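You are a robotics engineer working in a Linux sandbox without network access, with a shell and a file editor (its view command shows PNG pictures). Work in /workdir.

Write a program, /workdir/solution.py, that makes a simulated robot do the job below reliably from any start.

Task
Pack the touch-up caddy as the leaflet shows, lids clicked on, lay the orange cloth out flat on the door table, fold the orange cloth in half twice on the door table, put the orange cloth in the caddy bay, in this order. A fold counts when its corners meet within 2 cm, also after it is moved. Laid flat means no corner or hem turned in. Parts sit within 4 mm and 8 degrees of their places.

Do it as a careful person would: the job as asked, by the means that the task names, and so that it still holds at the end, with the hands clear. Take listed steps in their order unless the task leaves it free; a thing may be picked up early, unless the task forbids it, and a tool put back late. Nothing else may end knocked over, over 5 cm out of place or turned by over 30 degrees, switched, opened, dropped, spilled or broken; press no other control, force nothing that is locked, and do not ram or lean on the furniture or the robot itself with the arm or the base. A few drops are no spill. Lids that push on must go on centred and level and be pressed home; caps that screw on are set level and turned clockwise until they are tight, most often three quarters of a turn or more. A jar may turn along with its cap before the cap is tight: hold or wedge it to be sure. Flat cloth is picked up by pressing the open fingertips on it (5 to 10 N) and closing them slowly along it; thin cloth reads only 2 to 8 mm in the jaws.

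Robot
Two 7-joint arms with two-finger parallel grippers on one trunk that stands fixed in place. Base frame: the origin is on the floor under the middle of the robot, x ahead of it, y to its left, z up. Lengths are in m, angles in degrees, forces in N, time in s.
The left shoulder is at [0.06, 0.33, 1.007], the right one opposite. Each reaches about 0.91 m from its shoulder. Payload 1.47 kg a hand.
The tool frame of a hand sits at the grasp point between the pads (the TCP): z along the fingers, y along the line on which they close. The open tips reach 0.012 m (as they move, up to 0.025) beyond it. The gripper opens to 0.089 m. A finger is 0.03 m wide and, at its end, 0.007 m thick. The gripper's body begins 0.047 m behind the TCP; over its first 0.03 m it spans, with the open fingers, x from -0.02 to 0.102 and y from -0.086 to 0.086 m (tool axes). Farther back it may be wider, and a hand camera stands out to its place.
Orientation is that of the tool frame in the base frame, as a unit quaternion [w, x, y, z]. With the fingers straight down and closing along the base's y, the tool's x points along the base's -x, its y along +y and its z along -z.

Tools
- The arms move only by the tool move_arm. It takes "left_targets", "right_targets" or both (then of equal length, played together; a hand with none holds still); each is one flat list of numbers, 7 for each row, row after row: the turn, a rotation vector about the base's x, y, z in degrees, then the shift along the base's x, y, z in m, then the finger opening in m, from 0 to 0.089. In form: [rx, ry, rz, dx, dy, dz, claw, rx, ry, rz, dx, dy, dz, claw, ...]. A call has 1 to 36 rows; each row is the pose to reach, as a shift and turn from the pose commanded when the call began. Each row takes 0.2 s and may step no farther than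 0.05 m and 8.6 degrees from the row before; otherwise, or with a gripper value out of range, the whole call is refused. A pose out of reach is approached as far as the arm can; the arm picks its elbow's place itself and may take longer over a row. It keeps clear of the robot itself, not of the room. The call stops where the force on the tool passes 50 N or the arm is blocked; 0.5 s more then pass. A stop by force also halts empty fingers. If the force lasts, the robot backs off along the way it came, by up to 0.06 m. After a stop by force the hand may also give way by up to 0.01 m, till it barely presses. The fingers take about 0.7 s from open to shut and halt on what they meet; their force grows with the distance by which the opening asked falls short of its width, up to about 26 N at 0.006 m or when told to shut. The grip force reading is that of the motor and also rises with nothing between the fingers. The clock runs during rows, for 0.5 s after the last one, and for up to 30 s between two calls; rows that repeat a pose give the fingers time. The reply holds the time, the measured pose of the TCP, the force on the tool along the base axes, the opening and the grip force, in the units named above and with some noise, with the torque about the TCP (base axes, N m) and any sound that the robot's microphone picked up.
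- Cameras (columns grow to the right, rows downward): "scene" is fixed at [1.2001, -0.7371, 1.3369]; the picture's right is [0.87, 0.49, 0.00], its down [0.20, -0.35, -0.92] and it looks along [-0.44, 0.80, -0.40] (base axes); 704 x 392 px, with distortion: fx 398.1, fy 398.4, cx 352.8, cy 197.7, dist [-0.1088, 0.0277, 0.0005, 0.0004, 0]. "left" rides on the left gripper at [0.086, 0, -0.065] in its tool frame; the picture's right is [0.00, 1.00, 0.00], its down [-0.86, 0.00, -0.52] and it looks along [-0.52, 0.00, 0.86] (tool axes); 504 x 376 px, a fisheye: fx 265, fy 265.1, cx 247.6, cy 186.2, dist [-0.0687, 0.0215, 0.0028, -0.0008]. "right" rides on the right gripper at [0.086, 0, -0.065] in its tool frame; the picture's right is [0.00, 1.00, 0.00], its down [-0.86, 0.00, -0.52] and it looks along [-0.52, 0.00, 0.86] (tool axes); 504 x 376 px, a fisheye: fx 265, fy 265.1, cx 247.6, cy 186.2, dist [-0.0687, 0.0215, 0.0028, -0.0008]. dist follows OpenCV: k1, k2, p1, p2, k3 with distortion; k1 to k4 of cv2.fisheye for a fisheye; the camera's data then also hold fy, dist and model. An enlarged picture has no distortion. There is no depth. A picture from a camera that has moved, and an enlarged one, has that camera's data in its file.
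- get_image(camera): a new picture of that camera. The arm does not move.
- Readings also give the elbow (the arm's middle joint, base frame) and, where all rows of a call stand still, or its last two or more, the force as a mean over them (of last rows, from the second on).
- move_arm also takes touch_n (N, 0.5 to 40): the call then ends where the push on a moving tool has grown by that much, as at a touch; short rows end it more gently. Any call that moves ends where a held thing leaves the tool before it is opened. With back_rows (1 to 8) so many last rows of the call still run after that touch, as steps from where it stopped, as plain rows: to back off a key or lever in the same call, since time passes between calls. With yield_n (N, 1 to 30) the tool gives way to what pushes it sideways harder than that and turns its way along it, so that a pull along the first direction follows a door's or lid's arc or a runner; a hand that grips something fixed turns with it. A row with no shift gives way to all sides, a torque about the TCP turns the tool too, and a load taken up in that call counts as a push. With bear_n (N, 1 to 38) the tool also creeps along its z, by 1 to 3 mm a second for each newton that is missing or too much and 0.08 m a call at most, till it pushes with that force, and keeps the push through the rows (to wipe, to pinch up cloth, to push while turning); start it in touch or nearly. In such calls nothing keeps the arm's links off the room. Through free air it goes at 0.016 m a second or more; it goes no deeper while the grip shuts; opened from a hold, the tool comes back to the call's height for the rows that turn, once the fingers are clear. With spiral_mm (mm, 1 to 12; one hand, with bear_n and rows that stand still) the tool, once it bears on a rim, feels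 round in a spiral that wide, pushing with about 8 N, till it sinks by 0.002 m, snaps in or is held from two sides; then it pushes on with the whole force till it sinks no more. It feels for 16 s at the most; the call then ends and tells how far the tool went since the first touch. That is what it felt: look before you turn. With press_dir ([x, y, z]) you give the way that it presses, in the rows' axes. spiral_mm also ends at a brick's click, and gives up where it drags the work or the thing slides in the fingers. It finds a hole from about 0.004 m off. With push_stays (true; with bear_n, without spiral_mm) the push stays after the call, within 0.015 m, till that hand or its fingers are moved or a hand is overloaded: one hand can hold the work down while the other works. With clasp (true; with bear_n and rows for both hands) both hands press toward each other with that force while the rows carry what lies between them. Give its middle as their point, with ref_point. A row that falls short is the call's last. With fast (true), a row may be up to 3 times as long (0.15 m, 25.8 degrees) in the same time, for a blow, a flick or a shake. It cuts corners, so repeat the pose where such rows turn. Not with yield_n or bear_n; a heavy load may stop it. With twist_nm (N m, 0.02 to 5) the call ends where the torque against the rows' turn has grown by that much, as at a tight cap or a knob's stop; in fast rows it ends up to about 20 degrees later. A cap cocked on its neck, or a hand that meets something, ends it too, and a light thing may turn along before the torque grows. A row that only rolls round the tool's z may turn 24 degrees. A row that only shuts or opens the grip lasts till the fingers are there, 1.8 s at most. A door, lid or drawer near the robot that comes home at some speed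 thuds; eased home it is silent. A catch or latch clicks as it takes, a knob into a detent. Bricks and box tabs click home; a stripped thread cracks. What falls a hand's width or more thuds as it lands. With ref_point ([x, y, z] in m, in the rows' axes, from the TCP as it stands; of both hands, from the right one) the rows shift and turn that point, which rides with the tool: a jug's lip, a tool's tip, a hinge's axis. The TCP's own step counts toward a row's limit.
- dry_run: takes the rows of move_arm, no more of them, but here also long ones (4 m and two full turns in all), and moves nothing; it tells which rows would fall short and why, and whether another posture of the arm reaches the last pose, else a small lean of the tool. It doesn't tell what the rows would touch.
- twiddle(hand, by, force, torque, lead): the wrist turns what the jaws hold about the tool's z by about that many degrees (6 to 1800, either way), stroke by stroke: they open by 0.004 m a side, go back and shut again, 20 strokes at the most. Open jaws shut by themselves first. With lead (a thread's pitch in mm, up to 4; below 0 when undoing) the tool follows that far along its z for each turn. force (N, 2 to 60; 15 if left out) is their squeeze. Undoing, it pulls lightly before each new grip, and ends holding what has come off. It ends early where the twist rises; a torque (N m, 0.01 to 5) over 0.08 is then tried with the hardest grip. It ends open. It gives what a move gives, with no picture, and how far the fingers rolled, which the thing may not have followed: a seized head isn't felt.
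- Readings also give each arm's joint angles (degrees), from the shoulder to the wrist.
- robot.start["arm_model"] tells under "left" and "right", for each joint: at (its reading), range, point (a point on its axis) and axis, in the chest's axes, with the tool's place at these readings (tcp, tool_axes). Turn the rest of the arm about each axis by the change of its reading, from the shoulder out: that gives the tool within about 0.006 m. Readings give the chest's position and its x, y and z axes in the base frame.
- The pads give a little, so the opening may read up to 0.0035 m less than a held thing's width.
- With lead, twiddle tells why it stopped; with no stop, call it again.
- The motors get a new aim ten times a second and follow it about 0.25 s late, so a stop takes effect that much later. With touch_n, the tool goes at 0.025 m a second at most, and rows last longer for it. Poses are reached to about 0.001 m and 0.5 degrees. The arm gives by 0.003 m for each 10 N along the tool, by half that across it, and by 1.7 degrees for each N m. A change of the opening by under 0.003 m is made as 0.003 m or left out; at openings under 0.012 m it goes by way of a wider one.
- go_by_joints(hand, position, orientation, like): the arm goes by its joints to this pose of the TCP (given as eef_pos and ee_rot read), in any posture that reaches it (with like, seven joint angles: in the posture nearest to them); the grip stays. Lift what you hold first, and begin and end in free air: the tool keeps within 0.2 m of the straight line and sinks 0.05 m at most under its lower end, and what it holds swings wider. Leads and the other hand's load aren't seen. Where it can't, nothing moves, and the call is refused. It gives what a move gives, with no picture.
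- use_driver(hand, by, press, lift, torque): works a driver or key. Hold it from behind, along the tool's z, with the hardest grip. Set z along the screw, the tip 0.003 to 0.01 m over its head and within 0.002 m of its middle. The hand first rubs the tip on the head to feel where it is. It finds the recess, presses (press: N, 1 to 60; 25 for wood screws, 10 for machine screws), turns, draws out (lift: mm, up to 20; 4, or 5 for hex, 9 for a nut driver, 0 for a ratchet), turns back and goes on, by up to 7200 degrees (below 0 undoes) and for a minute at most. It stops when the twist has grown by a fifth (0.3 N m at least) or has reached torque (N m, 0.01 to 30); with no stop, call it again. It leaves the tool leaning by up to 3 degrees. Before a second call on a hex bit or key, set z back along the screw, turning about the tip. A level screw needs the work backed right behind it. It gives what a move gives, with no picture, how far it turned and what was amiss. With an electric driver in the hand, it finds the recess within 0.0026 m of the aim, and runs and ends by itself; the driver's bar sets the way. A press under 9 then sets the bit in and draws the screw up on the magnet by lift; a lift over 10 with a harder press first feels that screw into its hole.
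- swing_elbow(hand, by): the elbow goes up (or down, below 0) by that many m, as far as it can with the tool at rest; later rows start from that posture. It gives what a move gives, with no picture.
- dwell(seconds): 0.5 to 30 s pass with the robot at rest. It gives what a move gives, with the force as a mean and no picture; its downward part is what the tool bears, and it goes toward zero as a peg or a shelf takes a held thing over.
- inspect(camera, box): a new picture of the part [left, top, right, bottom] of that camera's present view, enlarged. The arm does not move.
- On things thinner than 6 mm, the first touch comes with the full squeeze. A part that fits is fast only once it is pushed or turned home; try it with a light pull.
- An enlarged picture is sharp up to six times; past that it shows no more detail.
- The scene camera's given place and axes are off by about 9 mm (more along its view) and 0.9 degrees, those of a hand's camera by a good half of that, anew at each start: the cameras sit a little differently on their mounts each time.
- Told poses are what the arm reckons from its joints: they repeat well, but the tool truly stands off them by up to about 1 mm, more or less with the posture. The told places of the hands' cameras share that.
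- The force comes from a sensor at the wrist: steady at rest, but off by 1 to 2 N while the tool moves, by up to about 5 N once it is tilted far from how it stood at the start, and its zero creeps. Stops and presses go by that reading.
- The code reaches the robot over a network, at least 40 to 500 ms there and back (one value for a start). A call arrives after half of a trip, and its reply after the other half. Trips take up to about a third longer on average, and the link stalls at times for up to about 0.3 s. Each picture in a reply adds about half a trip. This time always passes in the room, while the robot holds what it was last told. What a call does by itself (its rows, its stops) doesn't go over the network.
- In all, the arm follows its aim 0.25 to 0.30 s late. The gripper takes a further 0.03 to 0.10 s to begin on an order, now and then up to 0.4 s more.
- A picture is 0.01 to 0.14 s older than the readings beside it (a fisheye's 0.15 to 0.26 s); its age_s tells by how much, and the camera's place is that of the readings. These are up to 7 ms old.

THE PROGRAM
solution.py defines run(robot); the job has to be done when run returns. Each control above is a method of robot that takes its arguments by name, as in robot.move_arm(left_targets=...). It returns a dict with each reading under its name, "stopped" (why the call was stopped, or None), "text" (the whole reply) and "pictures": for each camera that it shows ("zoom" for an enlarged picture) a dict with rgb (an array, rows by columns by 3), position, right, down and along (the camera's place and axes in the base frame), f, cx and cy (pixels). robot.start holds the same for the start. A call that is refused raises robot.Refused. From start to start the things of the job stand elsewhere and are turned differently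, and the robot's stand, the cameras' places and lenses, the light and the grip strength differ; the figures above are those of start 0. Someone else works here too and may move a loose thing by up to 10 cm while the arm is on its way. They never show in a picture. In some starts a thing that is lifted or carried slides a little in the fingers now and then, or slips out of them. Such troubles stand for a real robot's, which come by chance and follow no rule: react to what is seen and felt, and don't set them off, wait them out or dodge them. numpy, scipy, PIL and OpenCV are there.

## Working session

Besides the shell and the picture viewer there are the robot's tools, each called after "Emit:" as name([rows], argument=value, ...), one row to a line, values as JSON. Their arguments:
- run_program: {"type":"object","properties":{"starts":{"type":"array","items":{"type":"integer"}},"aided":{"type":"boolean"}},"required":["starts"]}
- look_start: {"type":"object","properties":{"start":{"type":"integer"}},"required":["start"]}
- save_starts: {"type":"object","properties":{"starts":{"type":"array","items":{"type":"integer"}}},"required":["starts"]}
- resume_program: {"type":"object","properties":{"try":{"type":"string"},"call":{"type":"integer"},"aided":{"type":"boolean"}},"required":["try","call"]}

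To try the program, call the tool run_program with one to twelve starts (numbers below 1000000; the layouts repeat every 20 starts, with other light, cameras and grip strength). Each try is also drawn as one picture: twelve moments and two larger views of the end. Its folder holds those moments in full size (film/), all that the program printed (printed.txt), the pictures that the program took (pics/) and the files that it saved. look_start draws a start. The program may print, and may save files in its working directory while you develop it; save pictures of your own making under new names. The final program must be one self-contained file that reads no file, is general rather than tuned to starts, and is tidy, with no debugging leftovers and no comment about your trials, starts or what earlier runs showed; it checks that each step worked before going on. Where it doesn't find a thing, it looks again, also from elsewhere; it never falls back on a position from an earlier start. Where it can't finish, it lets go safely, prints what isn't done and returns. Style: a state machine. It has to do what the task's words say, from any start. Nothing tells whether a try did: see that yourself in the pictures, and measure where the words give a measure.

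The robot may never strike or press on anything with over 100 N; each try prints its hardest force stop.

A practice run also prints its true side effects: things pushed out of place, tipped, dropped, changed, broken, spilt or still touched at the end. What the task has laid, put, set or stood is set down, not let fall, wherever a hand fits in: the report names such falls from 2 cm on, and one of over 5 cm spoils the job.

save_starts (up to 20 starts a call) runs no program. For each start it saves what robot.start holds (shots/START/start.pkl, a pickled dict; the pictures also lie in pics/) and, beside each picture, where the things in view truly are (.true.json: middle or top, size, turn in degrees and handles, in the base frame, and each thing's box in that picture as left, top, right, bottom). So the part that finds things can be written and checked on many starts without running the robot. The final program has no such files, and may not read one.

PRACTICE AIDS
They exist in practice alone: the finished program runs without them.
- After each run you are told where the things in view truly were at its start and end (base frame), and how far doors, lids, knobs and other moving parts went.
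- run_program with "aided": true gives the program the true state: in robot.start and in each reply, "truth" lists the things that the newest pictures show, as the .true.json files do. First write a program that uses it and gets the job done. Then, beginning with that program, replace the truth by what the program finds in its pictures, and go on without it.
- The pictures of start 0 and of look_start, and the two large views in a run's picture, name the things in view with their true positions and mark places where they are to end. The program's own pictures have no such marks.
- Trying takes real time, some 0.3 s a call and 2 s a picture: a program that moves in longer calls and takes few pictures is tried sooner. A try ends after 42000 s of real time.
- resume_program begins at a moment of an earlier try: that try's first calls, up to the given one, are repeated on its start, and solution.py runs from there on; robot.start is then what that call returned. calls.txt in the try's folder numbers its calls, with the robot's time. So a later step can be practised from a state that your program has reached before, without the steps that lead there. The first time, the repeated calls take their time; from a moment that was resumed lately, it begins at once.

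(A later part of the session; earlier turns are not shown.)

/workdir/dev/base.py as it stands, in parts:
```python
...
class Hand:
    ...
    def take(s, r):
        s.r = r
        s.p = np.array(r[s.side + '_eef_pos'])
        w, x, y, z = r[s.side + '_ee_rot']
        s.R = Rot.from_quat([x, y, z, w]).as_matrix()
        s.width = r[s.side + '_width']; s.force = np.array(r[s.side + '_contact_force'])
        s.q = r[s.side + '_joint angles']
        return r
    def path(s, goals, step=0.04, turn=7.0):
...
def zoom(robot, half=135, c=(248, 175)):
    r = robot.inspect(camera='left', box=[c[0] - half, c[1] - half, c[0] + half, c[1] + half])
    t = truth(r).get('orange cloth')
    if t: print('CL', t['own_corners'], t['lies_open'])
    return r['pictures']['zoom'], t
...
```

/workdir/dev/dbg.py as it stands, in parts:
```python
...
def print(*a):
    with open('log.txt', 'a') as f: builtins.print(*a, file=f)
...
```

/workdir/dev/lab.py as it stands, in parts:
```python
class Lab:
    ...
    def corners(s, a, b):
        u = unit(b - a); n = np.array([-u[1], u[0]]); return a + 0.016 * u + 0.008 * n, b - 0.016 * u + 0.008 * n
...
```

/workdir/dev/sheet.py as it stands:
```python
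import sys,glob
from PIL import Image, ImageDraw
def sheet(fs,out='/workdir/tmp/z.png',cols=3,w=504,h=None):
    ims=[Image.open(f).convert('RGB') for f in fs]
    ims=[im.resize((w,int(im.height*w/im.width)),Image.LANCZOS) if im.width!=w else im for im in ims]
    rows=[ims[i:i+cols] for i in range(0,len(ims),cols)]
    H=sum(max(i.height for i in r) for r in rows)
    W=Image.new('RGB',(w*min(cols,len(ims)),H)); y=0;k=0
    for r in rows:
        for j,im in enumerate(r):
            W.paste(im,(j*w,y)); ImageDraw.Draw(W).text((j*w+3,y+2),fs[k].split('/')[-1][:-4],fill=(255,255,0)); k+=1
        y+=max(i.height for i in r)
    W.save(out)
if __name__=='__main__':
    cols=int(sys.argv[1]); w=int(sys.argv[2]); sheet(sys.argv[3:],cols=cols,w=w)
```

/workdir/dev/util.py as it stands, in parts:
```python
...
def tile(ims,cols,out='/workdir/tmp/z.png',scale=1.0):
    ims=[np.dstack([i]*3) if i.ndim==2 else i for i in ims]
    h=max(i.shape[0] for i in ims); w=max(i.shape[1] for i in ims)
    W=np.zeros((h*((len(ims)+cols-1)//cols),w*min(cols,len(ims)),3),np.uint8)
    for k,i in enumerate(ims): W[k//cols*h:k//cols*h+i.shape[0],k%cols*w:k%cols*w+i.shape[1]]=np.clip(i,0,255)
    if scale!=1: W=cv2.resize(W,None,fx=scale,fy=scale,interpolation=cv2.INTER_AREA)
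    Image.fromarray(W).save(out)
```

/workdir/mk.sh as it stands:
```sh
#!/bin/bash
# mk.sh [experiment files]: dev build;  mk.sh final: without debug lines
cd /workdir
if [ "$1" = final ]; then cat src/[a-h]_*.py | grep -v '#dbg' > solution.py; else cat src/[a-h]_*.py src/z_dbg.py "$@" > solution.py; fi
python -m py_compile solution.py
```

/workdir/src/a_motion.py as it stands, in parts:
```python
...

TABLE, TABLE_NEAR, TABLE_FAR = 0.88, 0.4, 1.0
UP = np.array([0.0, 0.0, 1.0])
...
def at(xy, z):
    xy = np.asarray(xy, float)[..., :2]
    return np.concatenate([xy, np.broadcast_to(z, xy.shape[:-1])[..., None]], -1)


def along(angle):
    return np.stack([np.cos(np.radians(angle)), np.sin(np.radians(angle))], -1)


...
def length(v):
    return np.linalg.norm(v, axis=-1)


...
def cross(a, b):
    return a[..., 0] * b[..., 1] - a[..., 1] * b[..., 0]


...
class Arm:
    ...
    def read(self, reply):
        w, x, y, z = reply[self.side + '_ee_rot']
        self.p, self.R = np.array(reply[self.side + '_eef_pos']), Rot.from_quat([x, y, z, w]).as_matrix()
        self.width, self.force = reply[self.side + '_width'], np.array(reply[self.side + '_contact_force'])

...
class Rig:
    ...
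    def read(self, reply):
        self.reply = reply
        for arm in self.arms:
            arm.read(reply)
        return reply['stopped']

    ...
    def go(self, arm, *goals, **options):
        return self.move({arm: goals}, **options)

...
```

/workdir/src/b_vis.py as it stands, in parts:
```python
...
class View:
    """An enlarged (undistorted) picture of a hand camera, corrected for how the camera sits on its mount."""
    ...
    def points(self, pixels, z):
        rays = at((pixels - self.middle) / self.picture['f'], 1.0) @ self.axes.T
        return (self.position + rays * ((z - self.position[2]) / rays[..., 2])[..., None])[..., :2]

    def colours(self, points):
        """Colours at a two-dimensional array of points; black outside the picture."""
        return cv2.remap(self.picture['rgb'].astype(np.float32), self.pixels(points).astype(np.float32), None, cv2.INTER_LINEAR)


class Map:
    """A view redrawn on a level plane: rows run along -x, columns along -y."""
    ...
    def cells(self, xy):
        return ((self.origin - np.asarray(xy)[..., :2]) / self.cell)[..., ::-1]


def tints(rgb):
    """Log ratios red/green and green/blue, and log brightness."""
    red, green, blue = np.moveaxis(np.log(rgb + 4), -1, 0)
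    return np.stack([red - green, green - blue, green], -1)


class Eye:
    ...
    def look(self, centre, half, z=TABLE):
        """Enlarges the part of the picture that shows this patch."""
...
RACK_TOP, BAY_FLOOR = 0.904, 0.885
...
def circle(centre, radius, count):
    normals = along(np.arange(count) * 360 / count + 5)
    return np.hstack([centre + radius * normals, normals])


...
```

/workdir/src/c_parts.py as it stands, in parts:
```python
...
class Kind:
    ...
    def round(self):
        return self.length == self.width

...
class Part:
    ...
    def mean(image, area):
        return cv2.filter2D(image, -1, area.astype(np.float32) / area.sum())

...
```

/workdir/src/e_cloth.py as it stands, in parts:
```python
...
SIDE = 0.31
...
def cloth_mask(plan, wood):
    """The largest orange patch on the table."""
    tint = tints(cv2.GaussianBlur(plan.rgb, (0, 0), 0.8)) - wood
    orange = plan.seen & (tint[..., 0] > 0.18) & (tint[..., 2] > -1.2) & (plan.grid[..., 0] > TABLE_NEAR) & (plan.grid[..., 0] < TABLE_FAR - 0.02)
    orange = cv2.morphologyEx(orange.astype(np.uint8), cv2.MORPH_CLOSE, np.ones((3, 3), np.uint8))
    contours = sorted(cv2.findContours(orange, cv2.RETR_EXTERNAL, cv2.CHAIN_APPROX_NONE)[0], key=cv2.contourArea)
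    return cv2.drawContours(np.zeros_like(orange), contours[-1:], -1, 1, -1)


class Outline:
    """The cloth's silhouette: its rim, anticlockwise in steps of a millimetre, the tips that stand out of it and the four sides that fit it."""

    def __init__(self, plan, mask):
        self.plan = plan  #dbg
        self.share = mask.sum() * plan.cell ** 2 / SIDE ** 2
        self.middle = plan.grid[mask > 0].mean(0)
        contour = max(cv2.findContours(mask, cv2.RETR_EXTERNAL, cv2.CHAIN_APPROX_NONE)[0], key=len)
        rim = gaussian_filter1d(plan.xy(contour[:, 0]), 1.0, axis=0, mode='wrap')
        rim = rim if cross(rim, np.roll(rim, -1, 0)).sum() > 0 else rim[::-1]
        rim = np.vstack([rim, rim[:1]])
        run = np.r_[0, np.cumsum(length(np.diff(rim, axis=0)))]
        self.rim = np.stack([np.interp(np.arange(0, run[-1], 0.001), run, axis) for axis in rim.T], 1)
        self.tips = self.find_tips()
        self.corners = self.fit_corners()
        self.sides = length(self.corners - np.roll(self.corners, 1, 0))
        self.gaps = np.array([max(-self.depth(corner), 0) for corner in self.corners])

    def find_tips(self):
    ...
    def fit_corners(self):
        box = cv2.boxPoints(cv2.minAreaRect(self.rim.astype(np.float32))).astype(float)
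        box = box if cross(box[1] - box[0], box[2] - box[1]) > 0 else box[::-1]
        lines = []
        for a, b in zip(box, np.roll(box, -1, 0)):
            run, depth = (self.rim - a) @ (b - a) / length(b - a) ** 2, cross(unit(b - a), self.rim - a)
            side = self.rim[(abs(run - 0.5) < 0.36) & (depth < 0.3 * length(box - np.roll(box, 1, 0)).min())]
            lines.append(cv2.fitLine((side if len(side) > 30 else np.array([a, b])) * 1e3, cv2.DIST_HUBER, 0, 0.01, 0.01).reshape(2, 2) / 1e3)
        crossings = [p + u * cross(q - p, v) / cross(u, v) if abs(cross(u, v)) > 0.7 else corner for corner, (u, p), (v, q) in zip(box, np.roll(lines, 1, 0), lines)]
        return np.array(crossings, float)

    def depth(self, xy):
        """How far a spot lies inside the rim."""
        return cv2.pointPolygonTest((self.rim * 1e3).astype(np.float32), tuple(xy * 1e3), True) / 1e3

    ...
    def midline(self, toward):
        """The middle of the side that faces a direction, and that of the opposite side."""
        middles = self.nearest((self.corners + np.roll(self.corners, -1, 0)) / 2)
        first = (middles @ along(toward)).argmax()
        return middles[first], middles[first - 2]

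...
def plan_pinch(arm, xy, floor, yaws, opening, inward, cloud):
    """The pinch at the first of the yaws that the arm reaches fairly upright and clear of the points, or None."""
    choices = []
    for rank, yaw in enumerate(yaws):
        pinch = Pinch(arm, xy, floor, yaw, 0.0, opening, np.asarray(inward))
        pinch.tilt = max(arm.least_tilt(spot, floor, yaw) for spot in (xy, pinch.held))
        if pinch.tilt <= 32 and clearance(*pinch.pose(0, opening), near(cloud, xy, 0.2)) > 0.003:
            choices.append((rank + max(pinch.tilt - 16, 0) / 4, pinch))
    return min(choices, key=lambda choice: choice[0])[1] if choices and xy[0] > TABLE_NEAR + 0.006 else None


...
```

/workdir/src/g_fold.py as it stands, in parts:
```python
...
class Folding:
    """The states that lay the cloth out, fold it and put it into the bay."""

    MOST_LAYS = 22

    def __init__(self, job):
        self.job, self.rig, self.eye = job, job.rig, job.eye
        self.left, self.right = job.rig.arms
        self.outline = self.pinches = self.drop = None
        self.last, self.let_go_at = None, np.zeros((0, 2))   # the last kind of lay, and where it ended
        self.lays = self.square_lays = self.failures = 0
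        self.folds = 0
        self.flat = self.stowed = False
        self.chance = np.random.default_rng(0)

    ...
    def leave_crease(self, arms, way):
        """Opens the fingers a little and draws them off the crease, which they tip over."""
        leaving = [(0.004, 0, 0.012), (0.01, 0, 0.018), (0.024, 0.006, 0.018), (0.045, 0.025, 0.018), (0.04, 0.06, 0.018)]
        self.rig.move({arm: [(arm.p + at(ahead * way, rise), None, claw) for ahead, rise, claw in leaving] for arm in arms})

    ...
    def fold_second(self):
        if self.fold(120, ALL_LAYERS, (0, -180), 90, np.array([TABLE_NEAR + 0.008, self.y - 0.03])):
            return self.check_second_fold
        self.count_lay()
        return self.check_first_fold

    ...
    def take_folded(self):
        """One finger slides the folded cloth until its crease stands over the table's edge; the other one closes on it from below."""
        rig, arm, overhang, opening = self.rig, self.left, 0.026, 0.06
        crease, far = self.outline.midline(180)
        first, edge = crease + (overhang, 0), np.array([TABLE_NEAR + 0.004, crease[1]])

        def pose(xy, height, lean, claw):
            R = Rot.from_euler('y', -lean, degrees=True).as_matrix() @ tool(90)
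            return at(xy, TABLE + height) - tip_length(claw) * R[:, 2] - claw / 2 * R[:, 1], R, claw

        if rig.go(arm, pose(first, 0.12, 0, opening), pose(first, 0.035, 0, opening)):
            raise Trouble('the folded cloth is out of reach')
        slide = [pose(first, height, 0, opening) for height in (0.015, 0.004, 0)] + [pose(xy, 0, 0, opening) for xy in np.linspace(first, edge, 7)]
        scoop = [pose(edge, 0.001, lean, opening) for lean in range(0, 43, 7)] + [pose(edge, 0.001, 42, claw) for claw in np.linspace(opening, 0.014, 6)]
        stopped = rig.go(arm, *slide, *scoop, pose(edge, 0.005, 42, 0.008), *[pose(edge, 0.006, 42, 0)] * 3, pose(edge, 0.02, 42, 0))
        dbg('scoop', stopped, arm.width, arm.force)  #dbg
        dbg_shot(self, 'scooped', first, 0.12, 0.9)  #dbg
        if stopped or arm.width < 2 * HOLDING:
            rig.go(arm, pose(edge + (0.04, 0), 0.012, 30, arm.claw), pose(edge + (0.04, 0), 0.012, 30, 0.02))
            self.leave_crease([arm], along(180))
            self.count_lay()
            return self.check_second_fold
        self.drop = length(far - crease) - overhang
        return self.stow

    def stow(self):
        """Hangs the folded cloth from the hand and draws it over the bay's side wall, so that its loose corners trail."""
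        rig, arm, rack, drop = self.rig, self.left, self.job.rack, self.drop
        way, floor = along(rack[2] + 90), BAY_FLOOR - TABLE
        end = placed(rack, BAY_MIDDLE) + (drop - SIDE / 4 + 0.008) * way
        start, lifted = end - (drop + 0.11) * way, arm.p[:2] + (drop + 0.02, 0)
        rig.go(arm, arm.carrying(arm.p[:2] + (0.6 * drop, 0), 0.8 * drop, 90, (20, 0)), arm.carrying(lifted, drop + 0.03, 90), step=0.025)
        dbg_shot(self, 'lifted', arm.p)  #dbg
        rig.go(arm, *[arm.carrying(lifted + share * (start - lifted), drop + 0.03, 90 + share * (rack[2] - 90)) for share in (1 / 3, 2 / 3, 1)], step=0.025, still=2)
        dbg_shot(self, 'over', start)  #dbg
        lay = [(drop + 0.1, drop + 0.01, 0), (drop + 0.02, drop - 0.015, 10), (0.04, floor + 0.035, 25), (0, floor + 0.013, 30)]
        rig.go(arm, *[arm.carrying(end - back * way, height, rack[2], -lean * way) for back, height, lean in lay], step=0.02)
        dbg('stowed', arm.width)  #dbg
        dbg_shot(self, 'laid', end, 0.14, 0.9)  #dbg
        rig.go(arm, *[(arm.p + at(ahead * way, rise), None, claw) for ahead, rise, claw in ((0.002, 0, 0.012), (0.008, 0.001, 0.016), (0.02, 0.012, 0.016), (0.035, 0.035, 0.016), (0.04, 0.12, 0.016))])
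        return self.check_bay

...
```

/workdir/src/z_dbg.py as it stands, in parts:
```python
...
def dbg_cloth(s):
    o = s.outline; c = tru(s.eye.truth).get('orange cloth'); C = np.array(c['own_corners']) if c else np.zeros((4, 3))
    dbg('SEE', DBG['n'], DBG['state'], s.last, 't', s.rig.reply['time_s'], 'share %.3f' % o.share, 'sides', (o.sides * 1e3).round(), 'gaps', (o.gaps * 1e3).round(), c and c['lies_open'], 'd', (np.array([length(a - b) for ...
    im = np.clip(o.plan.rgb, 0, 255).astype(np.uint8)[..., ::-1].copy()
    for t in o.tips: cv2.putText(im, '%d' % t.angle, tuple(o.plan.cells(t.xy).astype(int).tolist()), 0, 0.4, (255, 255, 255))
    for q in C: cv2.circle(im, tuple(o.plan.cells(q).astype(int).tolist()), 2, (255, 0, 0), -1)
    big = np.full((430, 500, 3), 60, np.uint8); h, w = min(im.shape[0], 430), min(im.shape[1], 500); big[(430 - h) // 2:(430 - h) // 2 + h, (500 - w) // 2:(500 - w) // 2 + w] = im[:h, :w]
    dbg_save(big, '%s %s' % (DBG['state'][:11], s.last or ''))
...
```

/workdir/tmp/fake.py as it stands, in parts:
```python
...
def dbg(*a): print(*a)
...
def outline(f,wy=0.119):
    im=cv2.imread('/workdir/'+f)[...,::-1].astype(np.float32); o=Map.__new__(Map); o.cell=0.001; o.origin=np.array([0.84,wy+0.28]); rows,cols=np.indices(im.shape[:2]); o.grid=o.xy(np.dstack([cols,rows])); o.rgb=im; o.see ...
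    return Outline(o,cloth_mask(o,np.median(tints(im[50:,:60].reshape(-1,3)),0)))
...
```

View /workdir/tmp/z.png

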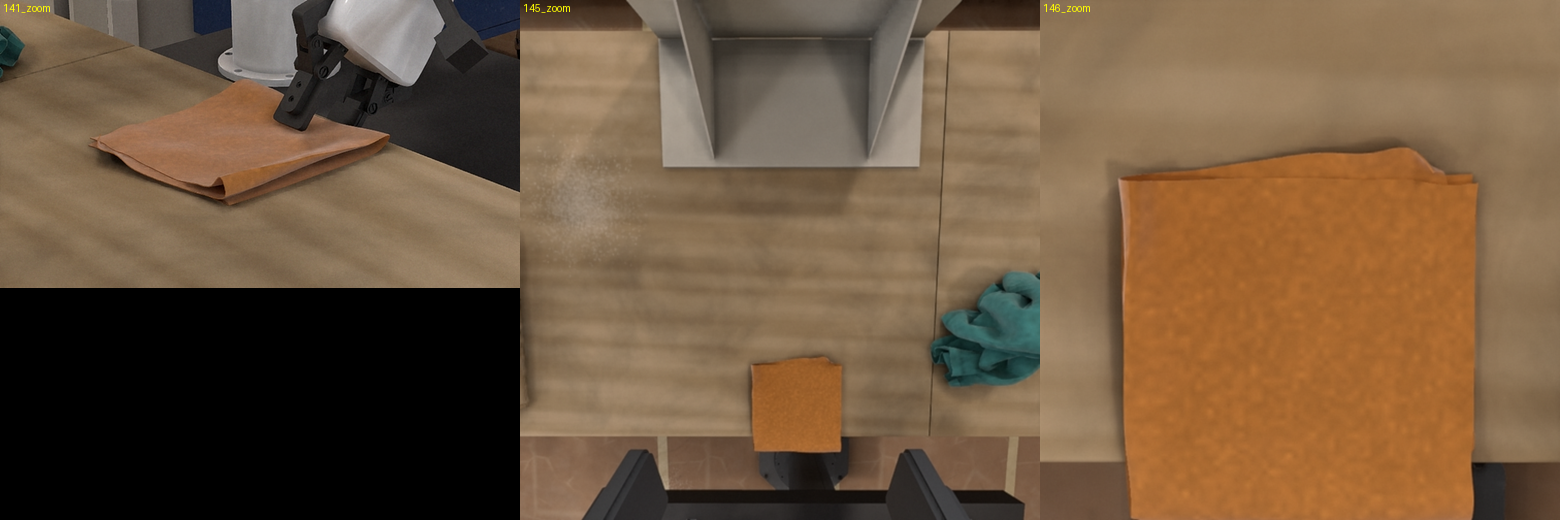

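```bash
cd /workdir; cat dev/util.py; cat > tmp/t6.py <<'E'
exec(open('/workdir/tmp/fake.py').read())
import re
def load(f):
    d=json.load(open(f[:-4]+'.json')); d={k:(np.array(v) if isinstance(v,list) else v) for k,v in d.items()}; d['rgb']=cv2.imread(f)[...,::-1]; return d
print(json.load(open('runs/021_start4/pics/145_zoom.json')))
for run in sorted(glob.glob('runs/013_*'))+['runs/021_start4']+sorted(glob.glob('runs/018_*')):
    fs=sorted(glob.glob(run+'/pics/*zoom.png'))
    for f in fs[::-1]:
        d=load(f)
        if d['position'][2]<1.3 or d['position'][0]>0.7: continue
        v=View(d,np.zeros(6)); xs=np.arange(0.3,0.46,0.001); ys=d['position'][1]+np.linspace(-.2,.2,40)
        c=v.colours(at(np.stack(np.meshgrid(xs,ys,indexing='ij'),-1),TABLE))
        if (c.max(2)>0).mean()<0.99: continue
        g=np.median(gaussian_filter1d(tints(c)[...,2],1.5,axis=0,order=1),1)
        print(f,round(xs[g.argmax()],3),round(g.max(),3)); break
E
python tmp/t6.py
```

```text
import numpy as np, cv2, json, glob, pickle, sys
from PIL import Image
def load(f):
    c=json.load(open(f[:-4]+'.json'))
    c={k:(np.array(v) if isinstance(v,list) else v) for k,v in c.items()}
    c['rgb']=np.array(Image.open(f).convert('RGB')); return c
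def tile(ims,cols,out='/workdir/tmp/z.png',scale=1.0):
    ims=[np.dstack([i]*3) if i.ndim==2 else i for i in ims]
    h=max(i.shape[0] for i in ims); w=max(i.shape[1] for i in ims)
    W=np.zeros((h*((len(ims)+cols-1)//cols),w*min(cols,len(ims)),3),np.uint8)
    for k,i in enumerate(ims): W[k//cols*h:k//cols*h+i.shape[0],k%cols*w:k%cols*w+i.shape[1]]=np.clip(i,0,255)
    if scale!=1: W=cv2.resize(W,None,fx=scale,fy=scale,interpolation=cv2.INTER_AREA)
    Image.fromarray(W).save(out)Traceback (most recent call last):
  File "/workdir/tmp/t6.py", line 5, in <module>
    print(json.load(open('runs/021_start4/pics/145_zoom.json')))
                    ~~~~^^^^^^^^^^^^^^^^^^^^^^^^^^^^^^^^^^^^^^
FileNotFoundError: [Errno 2] No such file or directory: 'runs/021_start4/pics/145_zoom.json'
```

```bash
cd /workdir; sed -i '1a os.chdir("/workdir")' tmp/t6.py; python tmp/t6.py
```

```text
{'position': [0.5213, 0.1192, 1.3605], 'right': [0.0017, -1.0, 0.0004], 'down': [-0.9962, -0.0017, 0.0871], 'along': [-0.0871, -0.0005, -0.9963], 'f': 262.0, 'cx': 252.0, 'cy': 362.5, 'age_s': 0.22}
runs/013_start0/pics/116_zoom.png 0.37 0.049
runs/013_start1/pics/106_zoom.png 0.354 0.13
runs/013_start11/pics/121_zoom.png 0.359 0.116
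runs/013_start13/pics/103_zoom.png 0.365 0.093
runs/013_start16/pics/117_zoom.png 0.374 0.18
runs/013_start18/pics/121_zoom.png 0.369 0.097
runs/013_start3/pics/116_zoom.png 0.371 0.036
runs/013_start4/pics/107_zoom.png 0.365 0.129
runs/013_start6/pics/116_zoom.png 0.383 0.042
runs/013_start7/pics/113_zoom.png 0.372 0.068
runs/013_start8/pics/132_zoom.png 0.371 0.119
runs/013_start9/pics/116_zoom.png 0.372 0.128
runs/021_start4/pics/145_zoom.png 0.366 0.063
runs/018_start14/pics/009_zoom.png 0.303 0.193
runs/018_start16/pics/009_zoom.png 0.449 0.003
runs/018_start2/pics/009_zoom.png 0.37 0.004
runs/018_start3/pics/009_zoom.png 0.417 0.01
runs/018_start7/pics/009_zoom.png 0.325 0.007
runs/018_start9/pics/009_zoom.png 0.313 0.09
```

```bash
cd /workdir; tail -14 runs/021_start4/calls.txt
python - <<'E'
s=open('src/a_motion.py').read()
s=s.replace("TABLE, TABLE_NEAR, TABLE_FAR = 0.88, 0.4, 1.0","TABLE, TABLE_NEAR, TABLE_FAR = 0.88, 0.37, 1.03")
open('src/a_motion.py','w').write(s)
s=open('src/e_cloth.py').read()
s=s.replace("(plan.grid[..., 0] > TABLE_NEAR) & (plan.grid[..., 0] < TABLE_FAR - 0.02)","(plan.grid[..., 0] > TABLE_NEAR + 0.005) & (plan.grid[..., 0] < TABLE_FAR - 0.03)")
s=s.replace("xy[0] > TABLE_NEAR + 0.006","xy[0] > TABLE_NEAR + 0.02")
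s=s.replace('''class Outline:''','''def table_edge(view, y):
    """The x of the table's near edge."""
    plan = Map(view, (TABLE_NEAR, y), (0.03, 0.2))
    change = length(gaussian_filter1d(tints(plan.rgb) * (3, 3, 1), 1.5, axis=0, order=1))
    return plan.grid[np.median(change, 1).argmax(), 0, 0]


class Outline:''')
open('src/e_cloth.py','w').write(s)
s=open('src/g_fold.py').read()
s=s.replace("np.array([TABLE_NEAR + 0.008, self.y - 0.03])","np.array([TABLE_NEAR + 0.04, self.y - 0.03])")
s=s.replace("first, edge = crease + (overhang, 0), np.array([TABLE_NEAR + 0.004, crease[1]])","""first = crease + (overhang, 0)
        edge = np.array([table_edge(self.eye.look((TABLE_NEAR, crease[1]), (0.04, 0.21)), crease[1]) + 0.003, crease[1]])
        dbg('edge', edge, first)  #dbg""")
s=s.replace("""        scoop = [pose(edge, 0.001, lean, opening) for lean in range(0, 43, 7)] + [pose(edge, 0.001, 42, claw) for claw in np.linspace(opening, 0.014, 6)]
        stopped = rig.go(arm, *slide, *scoop, pose(edge, 0.005, 42, 0.008), *[pose(edge, 0.006, 42, 0)] * 3, pose(edge, 0.02, 42, 0))
""","""        scoop = [pose(edge, 0.001, lean, opening) for lean in range(0, 36, 7)] + [pose(edge, 0.001, 35, claw) for claw in np.linspace(opening, 0.022, 6)]
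        stopped = rig.go(arm, *slide, *scoop, pose(edge, 0.006, 35, 0.014), pose(edge, 0.009, 35, 0.006), *[pose(edge, 0.01, 35, 0)] * 3)
""")
s=s.replace("""            rig.go(arm, pose(edge + (0.04, 0), 0.012, 30, arm.claw), pose(edge + (0.04, 0), 0.012, 30, 0.02))
            self.leave_crease([arm], along(180))
""","""            rig.go(arm, pose(edge, 0.012, 35, opening), pose(edge, 0.012, 0, opening), pose(edge, 0.1, 0, opening))
""")
open('src/g_fold.py','w').write(s)
E
cat > dev/x5.py <<'E'
def dbg_first(job, state):
    job.wood = np.array([0.18678, 0.25541, 4.6655]); job.eye.mount = np.array([0.0020925, -0.0046335, 0.0060855, -0.0023327, -0.0030777, 0.0024285])
    job.rack = np.array([0.655, 0.68, 0]); job.standing.home = np.array([0.508, 0.084, 2]); job.standing.pose = np.array([0.921, 0.1, 0])
    return job.folding.check_second_fold
def dbg_hook(job, state):
    global BAY_FLOOR
    if state.__name__ == 'stow': BAY_FLOOR = TABLE; job.rack = np.array([0.665, 0.40, 0])
    if state.__name__ in ('look_at_cloth', 'bring_back') or (state.__name__ == 'check_second_fold' and job.folding.lays): raise SystemExit
E
./mk.sh dev/x5.py; cat > tmp/t6.py <<'E'
exec(open('/workdir/tmp/fake.py').read()); sys.path.insert(0,'/workdir/dev'); from util import load
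m=np.array([0.0020925, -0.0046335, 0.0060855, -0.0023327, -0.0030777, 0.0024285])
for n in (136,145,126):
    print(table_edge(View(load('/workdir/runs/021_start4/pics/%d_zoom.png'%n),m),0.09))
E
python tmp/t6.py
```

```text
101 279.6 s inspect
102 282.9 s move_arm
103 284.8 s move_arm
104 288.2 s move_arm
105 288.6 s inspect
106 289.1 s inspect
107 293.1 s move_arm
108 299.9 s move_arm
109 300.2 s inspect
110 302.0 s move_arm
111 304.4 s move_arm
112 308.0 s move_arm
113 308.3 s inspect
114 308.8 s inspect
0.371
0.372
0.37
```

Emit:
resume_program(try="runs/021_start4", call=104, aided=true)

```text
start 4: the program ran to its end; ended at 322 s after 19 calls; force stops 0; side effects: none; picture: runs/022_start4/film.png
truly, at the start (base frame, m): white touch-up jar middle [0.47, 0.748, 0.906], turned 90.0 degrees; white wax stick middle [0.59, 0.68, 0.892], turned 90.0 degrees; sage touch-up jar middle [0.47, 0.612, 0.906], turned 90.0 degrees; sage wax stick middle [0.613, 0.806, 0.887], turned -2.0 degrees; walnut touch-up jar middle [0.47, 0.68, 0.906], turned 90.0 degrees; walnut wax stick middle [0.59, 0.612, 0.892], turned 90.0 degrees; stain marker middle [0.5, 0.646, 0.921], turned 90.0 degrees; jar lid middle [0.53, 0.612, 0.891], turned 90.0 degrees; jar lid middle [0.53, 0.68, 0.891], turned 90.0 degrees; jar lid middle [0.53, 0.748, 0.891], turned 90.0 degrees; orange cloth middle [0.735, 0.378, 0.9], its own corners [[0.754, 0.342, 0.881], [0.822, 0.417, 0.881], [0.772, 0.451, 0.926], [0.63, 0.272, 0.881]], 28% lying open; door table top [0.7, 0.5, 0.88], turned 90.0 degrees; caddy bay top [0.53, 0.68, 0.885], turned 90.0 degrees; leaflet middle [0.508, 0.084, 1.013], turned 92.0 degrees; teal t-shirt middle [0.556, -0.252, 0.918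], its own corners (two of the hem, then the upper outer ends) [[0.637, -0.264, 0.882], [0.548, -0.279, 0.881], [0.537, -0.152, 0.881], [0.61, -0.327, 0.882]], the middle of its top edge [0.468, -0.192, 0.882], 16% lying open
truly, at the end (base frame, m): white touch-up jar middle [0.47, 0.748, 0.906], turned 90.0 degrees; white wax stick middle [0.59, 0.68, 0.892], turned 90.0 degrees; sage touch-up jar middle [0.47, 0.612, 0.906], turned 90.0 degrees; sage wax stick middle [0.613, 0.806, 0.887], turned -2.0 degrees; walnut touch-up jar middle [0.47, 0.68, 0.906], turned 90.0 degrees; walnut wax stick middle [0.59, 0.612, 0.892], turned 90.0 degrees; stain marker middle [0.5, 0.646, 0.921], turned 90.0 degrees; jar lid middle [0.53, 0.612, 0.891], turned 90.0 degrees; jar lid middle [0.53, 0.68, 0.891], turned 90.0 degrees; jar lid middle [0.53, 0.748, 0.891], turned 90.0 degrees; orange cloth middle [0.538, 0.42, 0.883], its own corners [[0.461, 0.348, 0.884], [0.483, 0.346, 0.896], [0.462, 0.345, 0.881], [0.46, 0.352, 0.881]], 27% lying open; door table top [0.7, 0.5, 0.88], turned 90.0 degrees; caddy bay top [0.53, 0.68, 0.885], turned 90.0 degrees; teal t-shirt middle [0.556, -0.252, 0.918], its own corners (two of the hem, then the upper outer ends) [[0.637, -0.264, 0.882], [0.548, -0.279, 0.881], [0.537, -0.152, 0.881], [0.61, -0.327, 0.882]], the middle of its top edge [0.468, -0.192, 0.882], 16% lying open
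```

```bash
cd /workdir; cat runs/022_start4/log.txt; python dev/sheet.py 3 500 runs/022_start4/see*.png
```

```text
> check_second_fold 288.2
SEE 0 check_second_fold None t 290.5 share 0.273 sides [159. 172. 159. 172.] gaps [ 2. 17. 13.  3.] 0.27 d [24.  4.  7. 25. 28.  6.] z [ 5. 15.  1.  1.]
> take_folded 290.5
edge [0.373 0.089] [0.439 0.089]
scoop None 0.0032 [0.  0.3 1.7]
SHOT 1 scooped 0.0032 0.0887 [[0.497, 0.009, 0.885], [0.503, 0.031, 0.896], [0.5, 0.01, 0.881], [0.495, 0.009, 0.881]]
> stow 302.4
SHOT 2 lifted 0.0029 0.0887 [[0.528, 0.012, 0.922], [0.542, 0.035, 0.921], [0.511, 0.015, 0.918], [0.512, 0.013, 0.92]]
SHOT 3 over 0.0029 0.0887 [[0.463, 0.215, 0.922], [0.486, 0.201, 0.92], [0.467, 0.235, 0.918], [0.467, 0.235, 0.92]]
stowed 0.0032
SHOT 4 laid 0.0032 0.0887 [[0.461, 0.347, 0.885], [0.483, 0.345, 0.896], [0.462, 0.345, 0.881], [0.46, 0.352, 0.881]]
> check_bay 318.1
SEE 5 check_bay None t 320.7 share 0.265 sides [169. 158. 169. 158.] gaps [11. 10.  4.  7.] 0.27 d [25.  4.  5. 26. 28.  7.] z [ 4. 16.  1.  1.]
> bring_back 320.7
```

View /workdir/tmp/z.png

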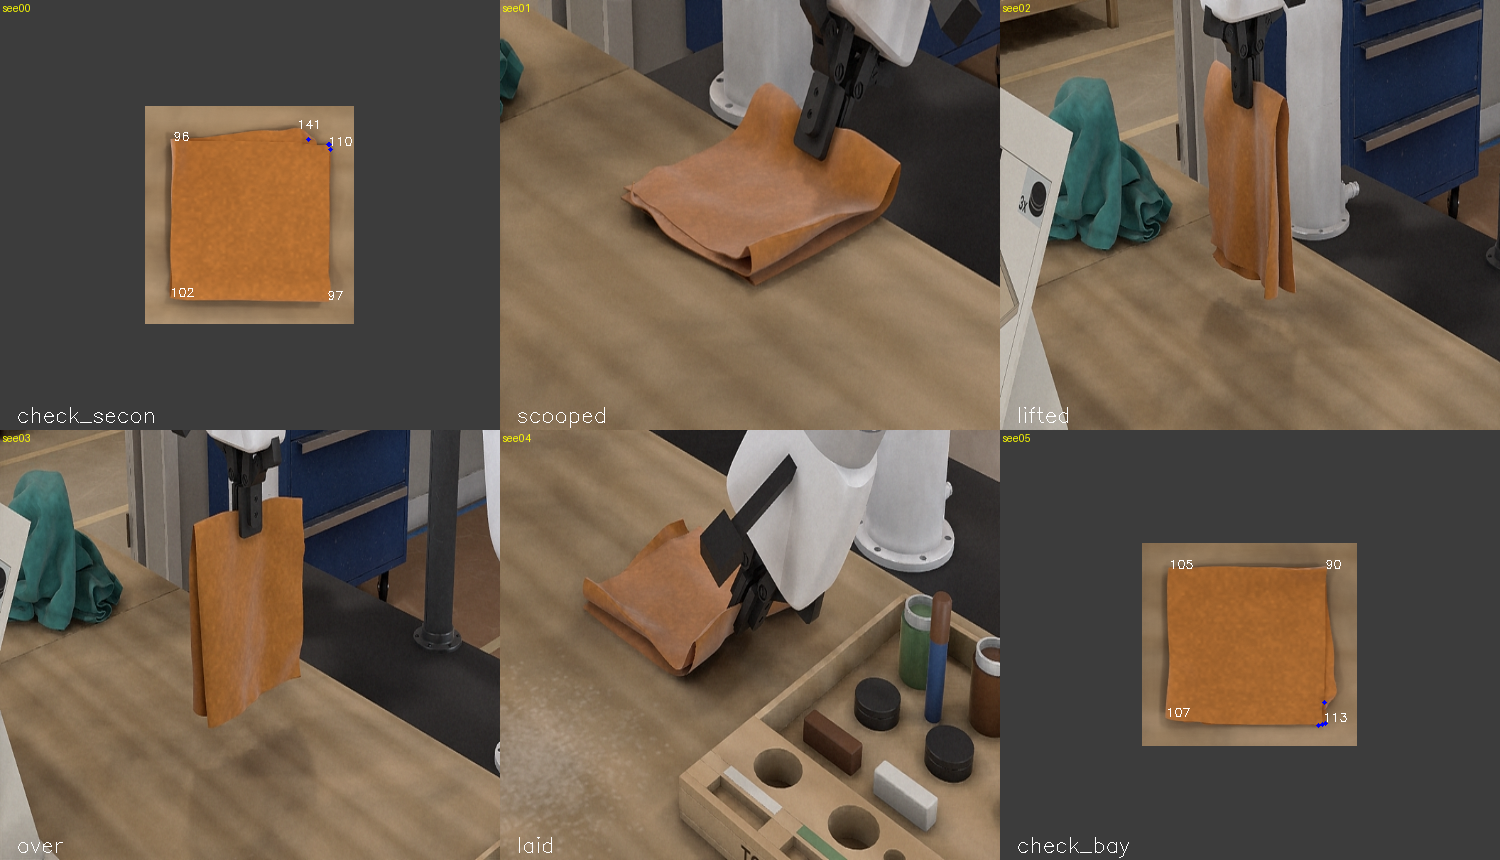

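```bash
cd /workdir
python - <<'E'
s=open('src/g_fold.py').read()
s=s.replace("""        rig, arm, overhang, opening = self.rig, self.left, 0.026, 0.06
        crease, far = self.outline.midline(180)
        first = crease + (overhang, 0)
""","""        rig, arm, opening = self.rig, self.left, 0.06
        crease = self.outline.midline(180)[0]
        first = crease + (self.BITE, 0)
""")
s=s.replace("        self.drop = length(far - crease) - overhang\n","")
s=s.replace("self.outline = self.pinches = self.drop = None","self.outline = self.pinches = None")
s=s.replace("self.job.rack, self.drop\n","self.job.rack, SIDE / 2 - self.BITE\n")
s=s.replace("(drop - SIDE / 4 + 0.008) * way","(drop - SIDE / 4 + 0.002) * way")
s=s.replace("    MOST_LAYS = 22\n","    MOST_LAYS = 22\n    BITE = 0.026   # how much of the folded cloth the fingers take\n")
s=s.replace("lay = [(drop + 0.1, drop + 0.01, 0), (drop + 0.02, drop - 0.015, 10),","lay = [(drop + 0.1, drop + 0.02, 0), (drop + 0.02, drop - 0.005, 10),")
open('src/g_fold.py','w').write(s)
s=open('src/e_cloth.py').read()
s=s.replace("""        self.gaps = np.array([max(-self.depth(corner), 0) for corner in self.corners])
""","""        self.gaps = np.array([self.gap(corner) for corner in self.corners])
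""")
s=s.replace('''    def depth(self, xy):
        """How far a spot lies''','''    def gap(self, corner):
        """How far the rim falls short of the point where the two hems near a corner would meet."""
        rough = max(-self.depth(corner), 0)
        if rough > 0.02:
            return rough
        nearest = length(self.rim - corner).argmin()
        (u, p), (v, q) = (fit_line(self.rim.take(nearest + side * np.arange(18, 60), 0, mode='wrap')) for side in (-1, 1))
        return max(-self.depth(p + u * cross(q - p, v) / cross(u, v)), 0) if abs(cross(u, v)) > 0.85 else 0.02

    def depth(self, xy):
        """How far a spot lies''')
s=s.replace("lines.append(cv2.fitLine((side if len(side) > 30 else np.array([a, b])) * 1e3, cv2.DIST_HUBER, 0, 0.01, 0.01).reshape(2, 2) / 1e3)","lines.append(fit_line(side if len(side) > 30 else np.array([a, b])))")
s=s.replace('''def table_edge(''','''def fit_line(points):
    """Direction and a point of the line through the points."""
    return cv2.fitLine(points * 1e3, cv2.DIST_HUBER, 0, 0.01, 0.01).reshape(2, 2) / [[1.0], [1e3]]


def table_edge(''')
open('src/e_cloth.py','w').write(s)
E
./mk.sh; grep -n "SEE\|^see" runs/013_start4/log.txt | head -5; head -30 runs/013_start4/log.txt
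```

```text
4:SEE 0 heap t 30.5 area 0.28 (0.28, [[0.754, 0.342, 0.881], [0.822, 0.417, 0.881], [0.772, 0.451, 0.926], [0.63, 0.272, 0.881]]) d [101. 119. 142.  75. 241. 233.]
7:SEE 1 single t 69.3 area 0.47 (0.47, [[0.594, 0.178, 0.882], [0.584, 0.323, 0.883], [0.618, 0.183, 0.881], [0.595, -0.067, 0.881]]) d [145.  25. 245. 144. 390. 251.]
12:SEE 2 diagonal t 101.8 area 0.52 (0.52, [[0.661, 0.064, 0.885], [0.473, 0.297, 0.881], [0.61, 0.101, 0.881], [0.445, -0.084, 0.881]]) d [299.  63. 262. 239. 382. 248.]
17:SEE 3 hem t 128.8 area 0.94 (0.91, [[0.765, 0.239, 0.889], [0.456, 0.249, 0.881], [0.459, -0.058, 0.881], [0.724, -0.014, 0.896]]) d [309. 427. 256. 307. 376. 269.]
22:SEE 4 square t 157.1 area 0.99 (0.97, [[0.748, 0.273, 0.884], [0.437, 0.255, 0.881], [0.438, -0.024, 0.881], [0.747, -0.027, 0.885]]) d [312. 429. 300. 279. 419. 309.]
layout 4
rack [ 0.655  0.68  -0.154] [ 0.002 -0.005  0.006 -0.002 -0.003  0.002] 1.0055999999999998
wood [0.1867809295654297, 0.25541257858276367, 4.665500640869141] mount [0.002092474182061531, -0.004633485305139624, 0.006085465839861169, -0.0023326660778459274, -0.0030777130102289958, 0.002428454937808226]
SEE 0 heap t 30.5 area 0.28 (0.28, [[0.754, 0.342, 0.881], [0.822, 0.417, 0.881], [0.772, 0.451, 0.926], [0.63, 0.272, 0.881]]) d [101. 119. 142.  75. 241. 233.]
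  pinch None [([0.636, 0.293], 0, 0)] F [4.5] [4.3] [[0.9, 0.2, 1.9]] w [0.002]
  w 0.002
SEE 1 single t 69.3 area 0.47 (0.47, [[0.594, 0.178, 0.882], [0.584, 0.323, 0.883], [0.618, 0.183, 0.881], [0.595, -0.067, 0.881]]) d [145.  25. 245. 144. 390. 251.]
  hem 7.9 [ 0.625 -0.064] [0.71 0.19] span 0.388
  pinch None [([0.585, 0.304], 5, 0), ([0.618, -0.047], 5, 0)] F [4.4 4.4] [3.2 3.3] [[0.3, -0.2, 1.7], [1.6, 0.1, 2.2]] w [0.0016, 0.0032]
  side 1 taut None True 0.368 0.0016 0.0032 [ 0.1 -1.5  0.3] [-0.1  2.2  0.3]
  laid None 0.0016 0.0032 [ 0.  -1.2  0.7] [0.6 2.3 1.5]
SEE 2 diagonal t 101.8 area 0.52 (0.52, [[0.661, 0.064, 0.885], [0.473, 0.297, 0.881], [0.61, 0.101, 0.881], [0.445, -0.084, 0.881]]) d [299.  63. 262. 239. 382. 248.]
  hem 3.1 [ 0.468 -0.097] [0.66  0.063] span 0.393
  pinch None [([0.643, 0.059], -50, 0), ([0.475, -0.081], -50, 0)] F [4.  5.1] [4.7 3.5] [[0.8, -0.3, 2.0], [0.6, 0.4, 1.8]] w [0.002, 0.0016]
  side -1 taut None True 0.202 0.002 0.0016 [ 0.3 -2.1 -0.1] [0.2 3.3 0.1]
  laid None 0.002 0.0016 [0.3 0.3 0. ] [-0.1  0.3  0.3]
SEE 3 hem t 128.8 area 0.94 (0.91, [[0.765, 0.239, 0.889], [0.456, 0.249, 0.881], [0.459, -0.058, 0.881], [0.724, -0.014, 0.896]]) d [309. 427. 256. 307. 376. 269.]
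  gaps [ 5.759  5.249 48.908  5.77 ] [0.304 0.316 0.311 0.286]
  pinch None [([0.468, 0.235], 0, 0), ([0.47, -0.04], 0, 0)] F [5.5 4.5] [4.4 2.7] [[1.1, -1.1, 1.5], [0.3, 0.8, 1.8]] w [0.0049, 0.0043]
  side 1 taut None True 0.255 0.002 0.002 [ 0.1 -2.9  0. ] [-0.4  4.   0.3]
  laid None 0.002 0.002 [ 0.  -3.4  0.3] [0.1 4.4 0.6]
SEE 4 square t 157.1 area 0.99 (0.97, [[0.748, 0.273, 0.884], [0.437, 0.255, 0.881], [0.438, -0.024, 0.881], [0.747, -0.027, 0.885]]) d [312. 429. 300. 279. 419. 309.]
  gaps [10.196 10.468 14.061  2.33 ] [0.307 0.304 0.316 0.315]
  pinch None [([0.589, 0.263], 92, 0), ([0.597, -0.021], 92, 0)] F [5.  3.8] [3.4 3.4] [[0.9, 0.3, 1.9], [0.3, 0.3, 2.2]] w [0.002, 0.002]
  up None 0.002 0.002 [0.5 0.2 0. ] [-0.1  0.5  0.3]
   fold1 None 0.002 0.002 [ 0.7 -0.5  0.1] [0.2 0.5 0.7]
SEE 5 fold1 t 180.3 area 0.51 (0.5, [[0.745, 0.109, 0.889], [0.73, 0.118, 0.887], [0.491, -0.066, 0.881], [0.498, -0.061, 0.881]]) d [ 18. 309. 300. 302. 293.   9.]
  pinch None [([0.54, 0.138], 126, 0), ([0.617, 0.032], -54, 0)] F [6.2 4.6] [5.4 3.9] [[1.2, 0.3, 2.2], [0.3, 0.2, 2.6]] w [0.0036, 0.002]
  up None 0.0036 0.002 [ 0.7 -0.5  0.3] [-0.1  1.4  0.2]
   fold2 None 0.0036 0.002 [0.6 0.3 0.3] [0.2 0.7 0.3]
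```

```bash
cd /workdir; cat > tmp/t7.py <<'E'
exec(open('/workdir/tmp/fake.py').read()); sys.path.insert(0,'/workdir/dev'); from util import load,tile
import re; os.chdir('/workdir'); ims=[]
for run in sorted(glob.glob('runs/013_*')):
    log=open(run+'/log.txt').read(); m=re.search(r'wood (\[.*?\]) mount (\[.*?\])',log); wood,mount=[np.array(eval(g)) for g in m.groups()]
    sees=[(l.split()[1],l.split()[2],np.array(eval(re.search(r'(\[\[.*\]\])',l).group(1)))) for l in log.split('\n') if l.startswith('SEE') and float(l.split()[6])>0.9]
    outs=[]
    for f in sorted(glob.glob(run+'/pics/*zoom.png')):
        d=load(f)
        if d['position'][2]<1.3 or d['position'][0]>0.7: continue
        plan=Map(View(d,mount),(0.61,d['position'][1]),(0.23,0.25)); mask=cloth_mask(plan,wood)
        if mask.sum()>0.088e6: outs.append((d['f'],Outline(plan,mask)))
    for n,k,C in sees:
        if not outs: continue
        f,o=min(outs,key=lambda fo: length(fo[1].nearest(C[:,:2])-C[:,:2]).sum()*10+length(fo[1].middle-C[:,:2].mean(0))-fo[0]*1e-5)
        off=length(o.corners[:,None]-C[:,:2]).min(1)
        print(run[-7:],n,k,'f',f,'share %.3f'%o.share,'sides',(o.sides*1e3).round(),'gaps',(o.gaps*1e3).round(),'true off',(off*1e3).round())
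        for c,g,t in zip(o.corners,o.gaps,off):
            if g>0.0025 or t>0.008:
                u=o.plan.cells(c).astype(int); im=cv2.resize(np.pad(o.plan.rgb,((40,40),(40,40),(0,0)))[u[1]:u[1]+80,u[0]:u[0]+80],(160,160)); im=np.clip(im*1.3,0,255).astype(np.uint8)
                for q in C: cv2.circle(im,tuple(((o.plan.cells(q)-u+40)*2).astype(int).tolist()),2,(0,0,255),-1)
                cv2.putText(im,'%s.%s g%d t%d'%(run.split('start')[1],n,g*1e3,t*1e3),(2,12),0,0.45,(255,255,255)); ims.append(im)
tile(ims,10)
E
python tmp/t7.py
```

```text
_start0 5 square f 353.5 share 0.976 sides [313. 317. 307. 292.] gaps [ 9.  4. 24.  3.] true off [ 5.  9. 32.  4.]
_start1 4 square f 354.5 share 0.948 sides [292. 281. 318. 317.] gaps [20.  1.  0.  9.] true off [15.  7.  5.  2.]
start11 4 hem f 352.4 share 0.976 sides [305. 306. 310. 302.] gaps [ 2.  0.  1. 10.] true off [ 4. 15.  8.  4.]
start11 5 square f 353.5 share 0.984 sides [317. 308. 299. 309.] gaps [1. 0. 0. 0.] true off [ 6. 10.  6. 20.]
start13 3 square f 353.6 share 1.000 sides [316. 308. 309. 312.] gaps [2. 4. 0. 0.] true off [ 7.  4. 30. 23.]
_start4 3 hem f 353.5 share 0.940 sides [304. 317. 312. 284.] gaps [11.  2. 48.  0.] true off [ 5.  4. 54.  8.]
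_start4 4 square f 350.8 share 0.993 sides [307. 304. 316. 315.] gaps [ 0.  0. 20.  0.] true off [19.  6. 14.  7.]
_start6 5 hem f 354.5 share 0.947 sides [296. 313. 315. 292.] gaps [27.  8.  0.  1.] true off [45. 17.  7. 21.]
_start6 6 square f 354.5 share 0.947 sides [296. 313. 315. 292.] gaps [27.  8.  0.  1.] true off [38. 14. 10. 19.]
_start6 7 square f 354.5 share 0.947 sides [296. 313. 315. 292.] gaps [27.  8.  0.  1.] true off [38. 12. 11. 19.]
_start6 8 square f 354.5 share 0.947 sides [296. 313. 315. 292.] gaps [27.  8.  0.  1.] true off [31. 16. 19. 13.]
_start7 5 hem f 354.6 share 0.977 sides [303. 305. 310. 309.] gaps [6. 5. 3. 0.] true off [ 2.  3. 16. 13.]
_start8 6 hem f 354.6 share 0.917 sides [311. 319. 285. 273.] gaps [ 1.  4. 20.  5.] true off [11.  2. 23. 17.]
_start8 7 square f 351.8 share 0.983 sides [312. 304. 299. 312.] gaps [4. 7. 6. 0.] true off [ 4. 10.  8.  6.]
_start9 5 hem f 352.8 share 0.976 sides [308. 301. 300. 314.] gaps [2. 4. 0. 6.] true off [2. 2. 8. 3.]
```

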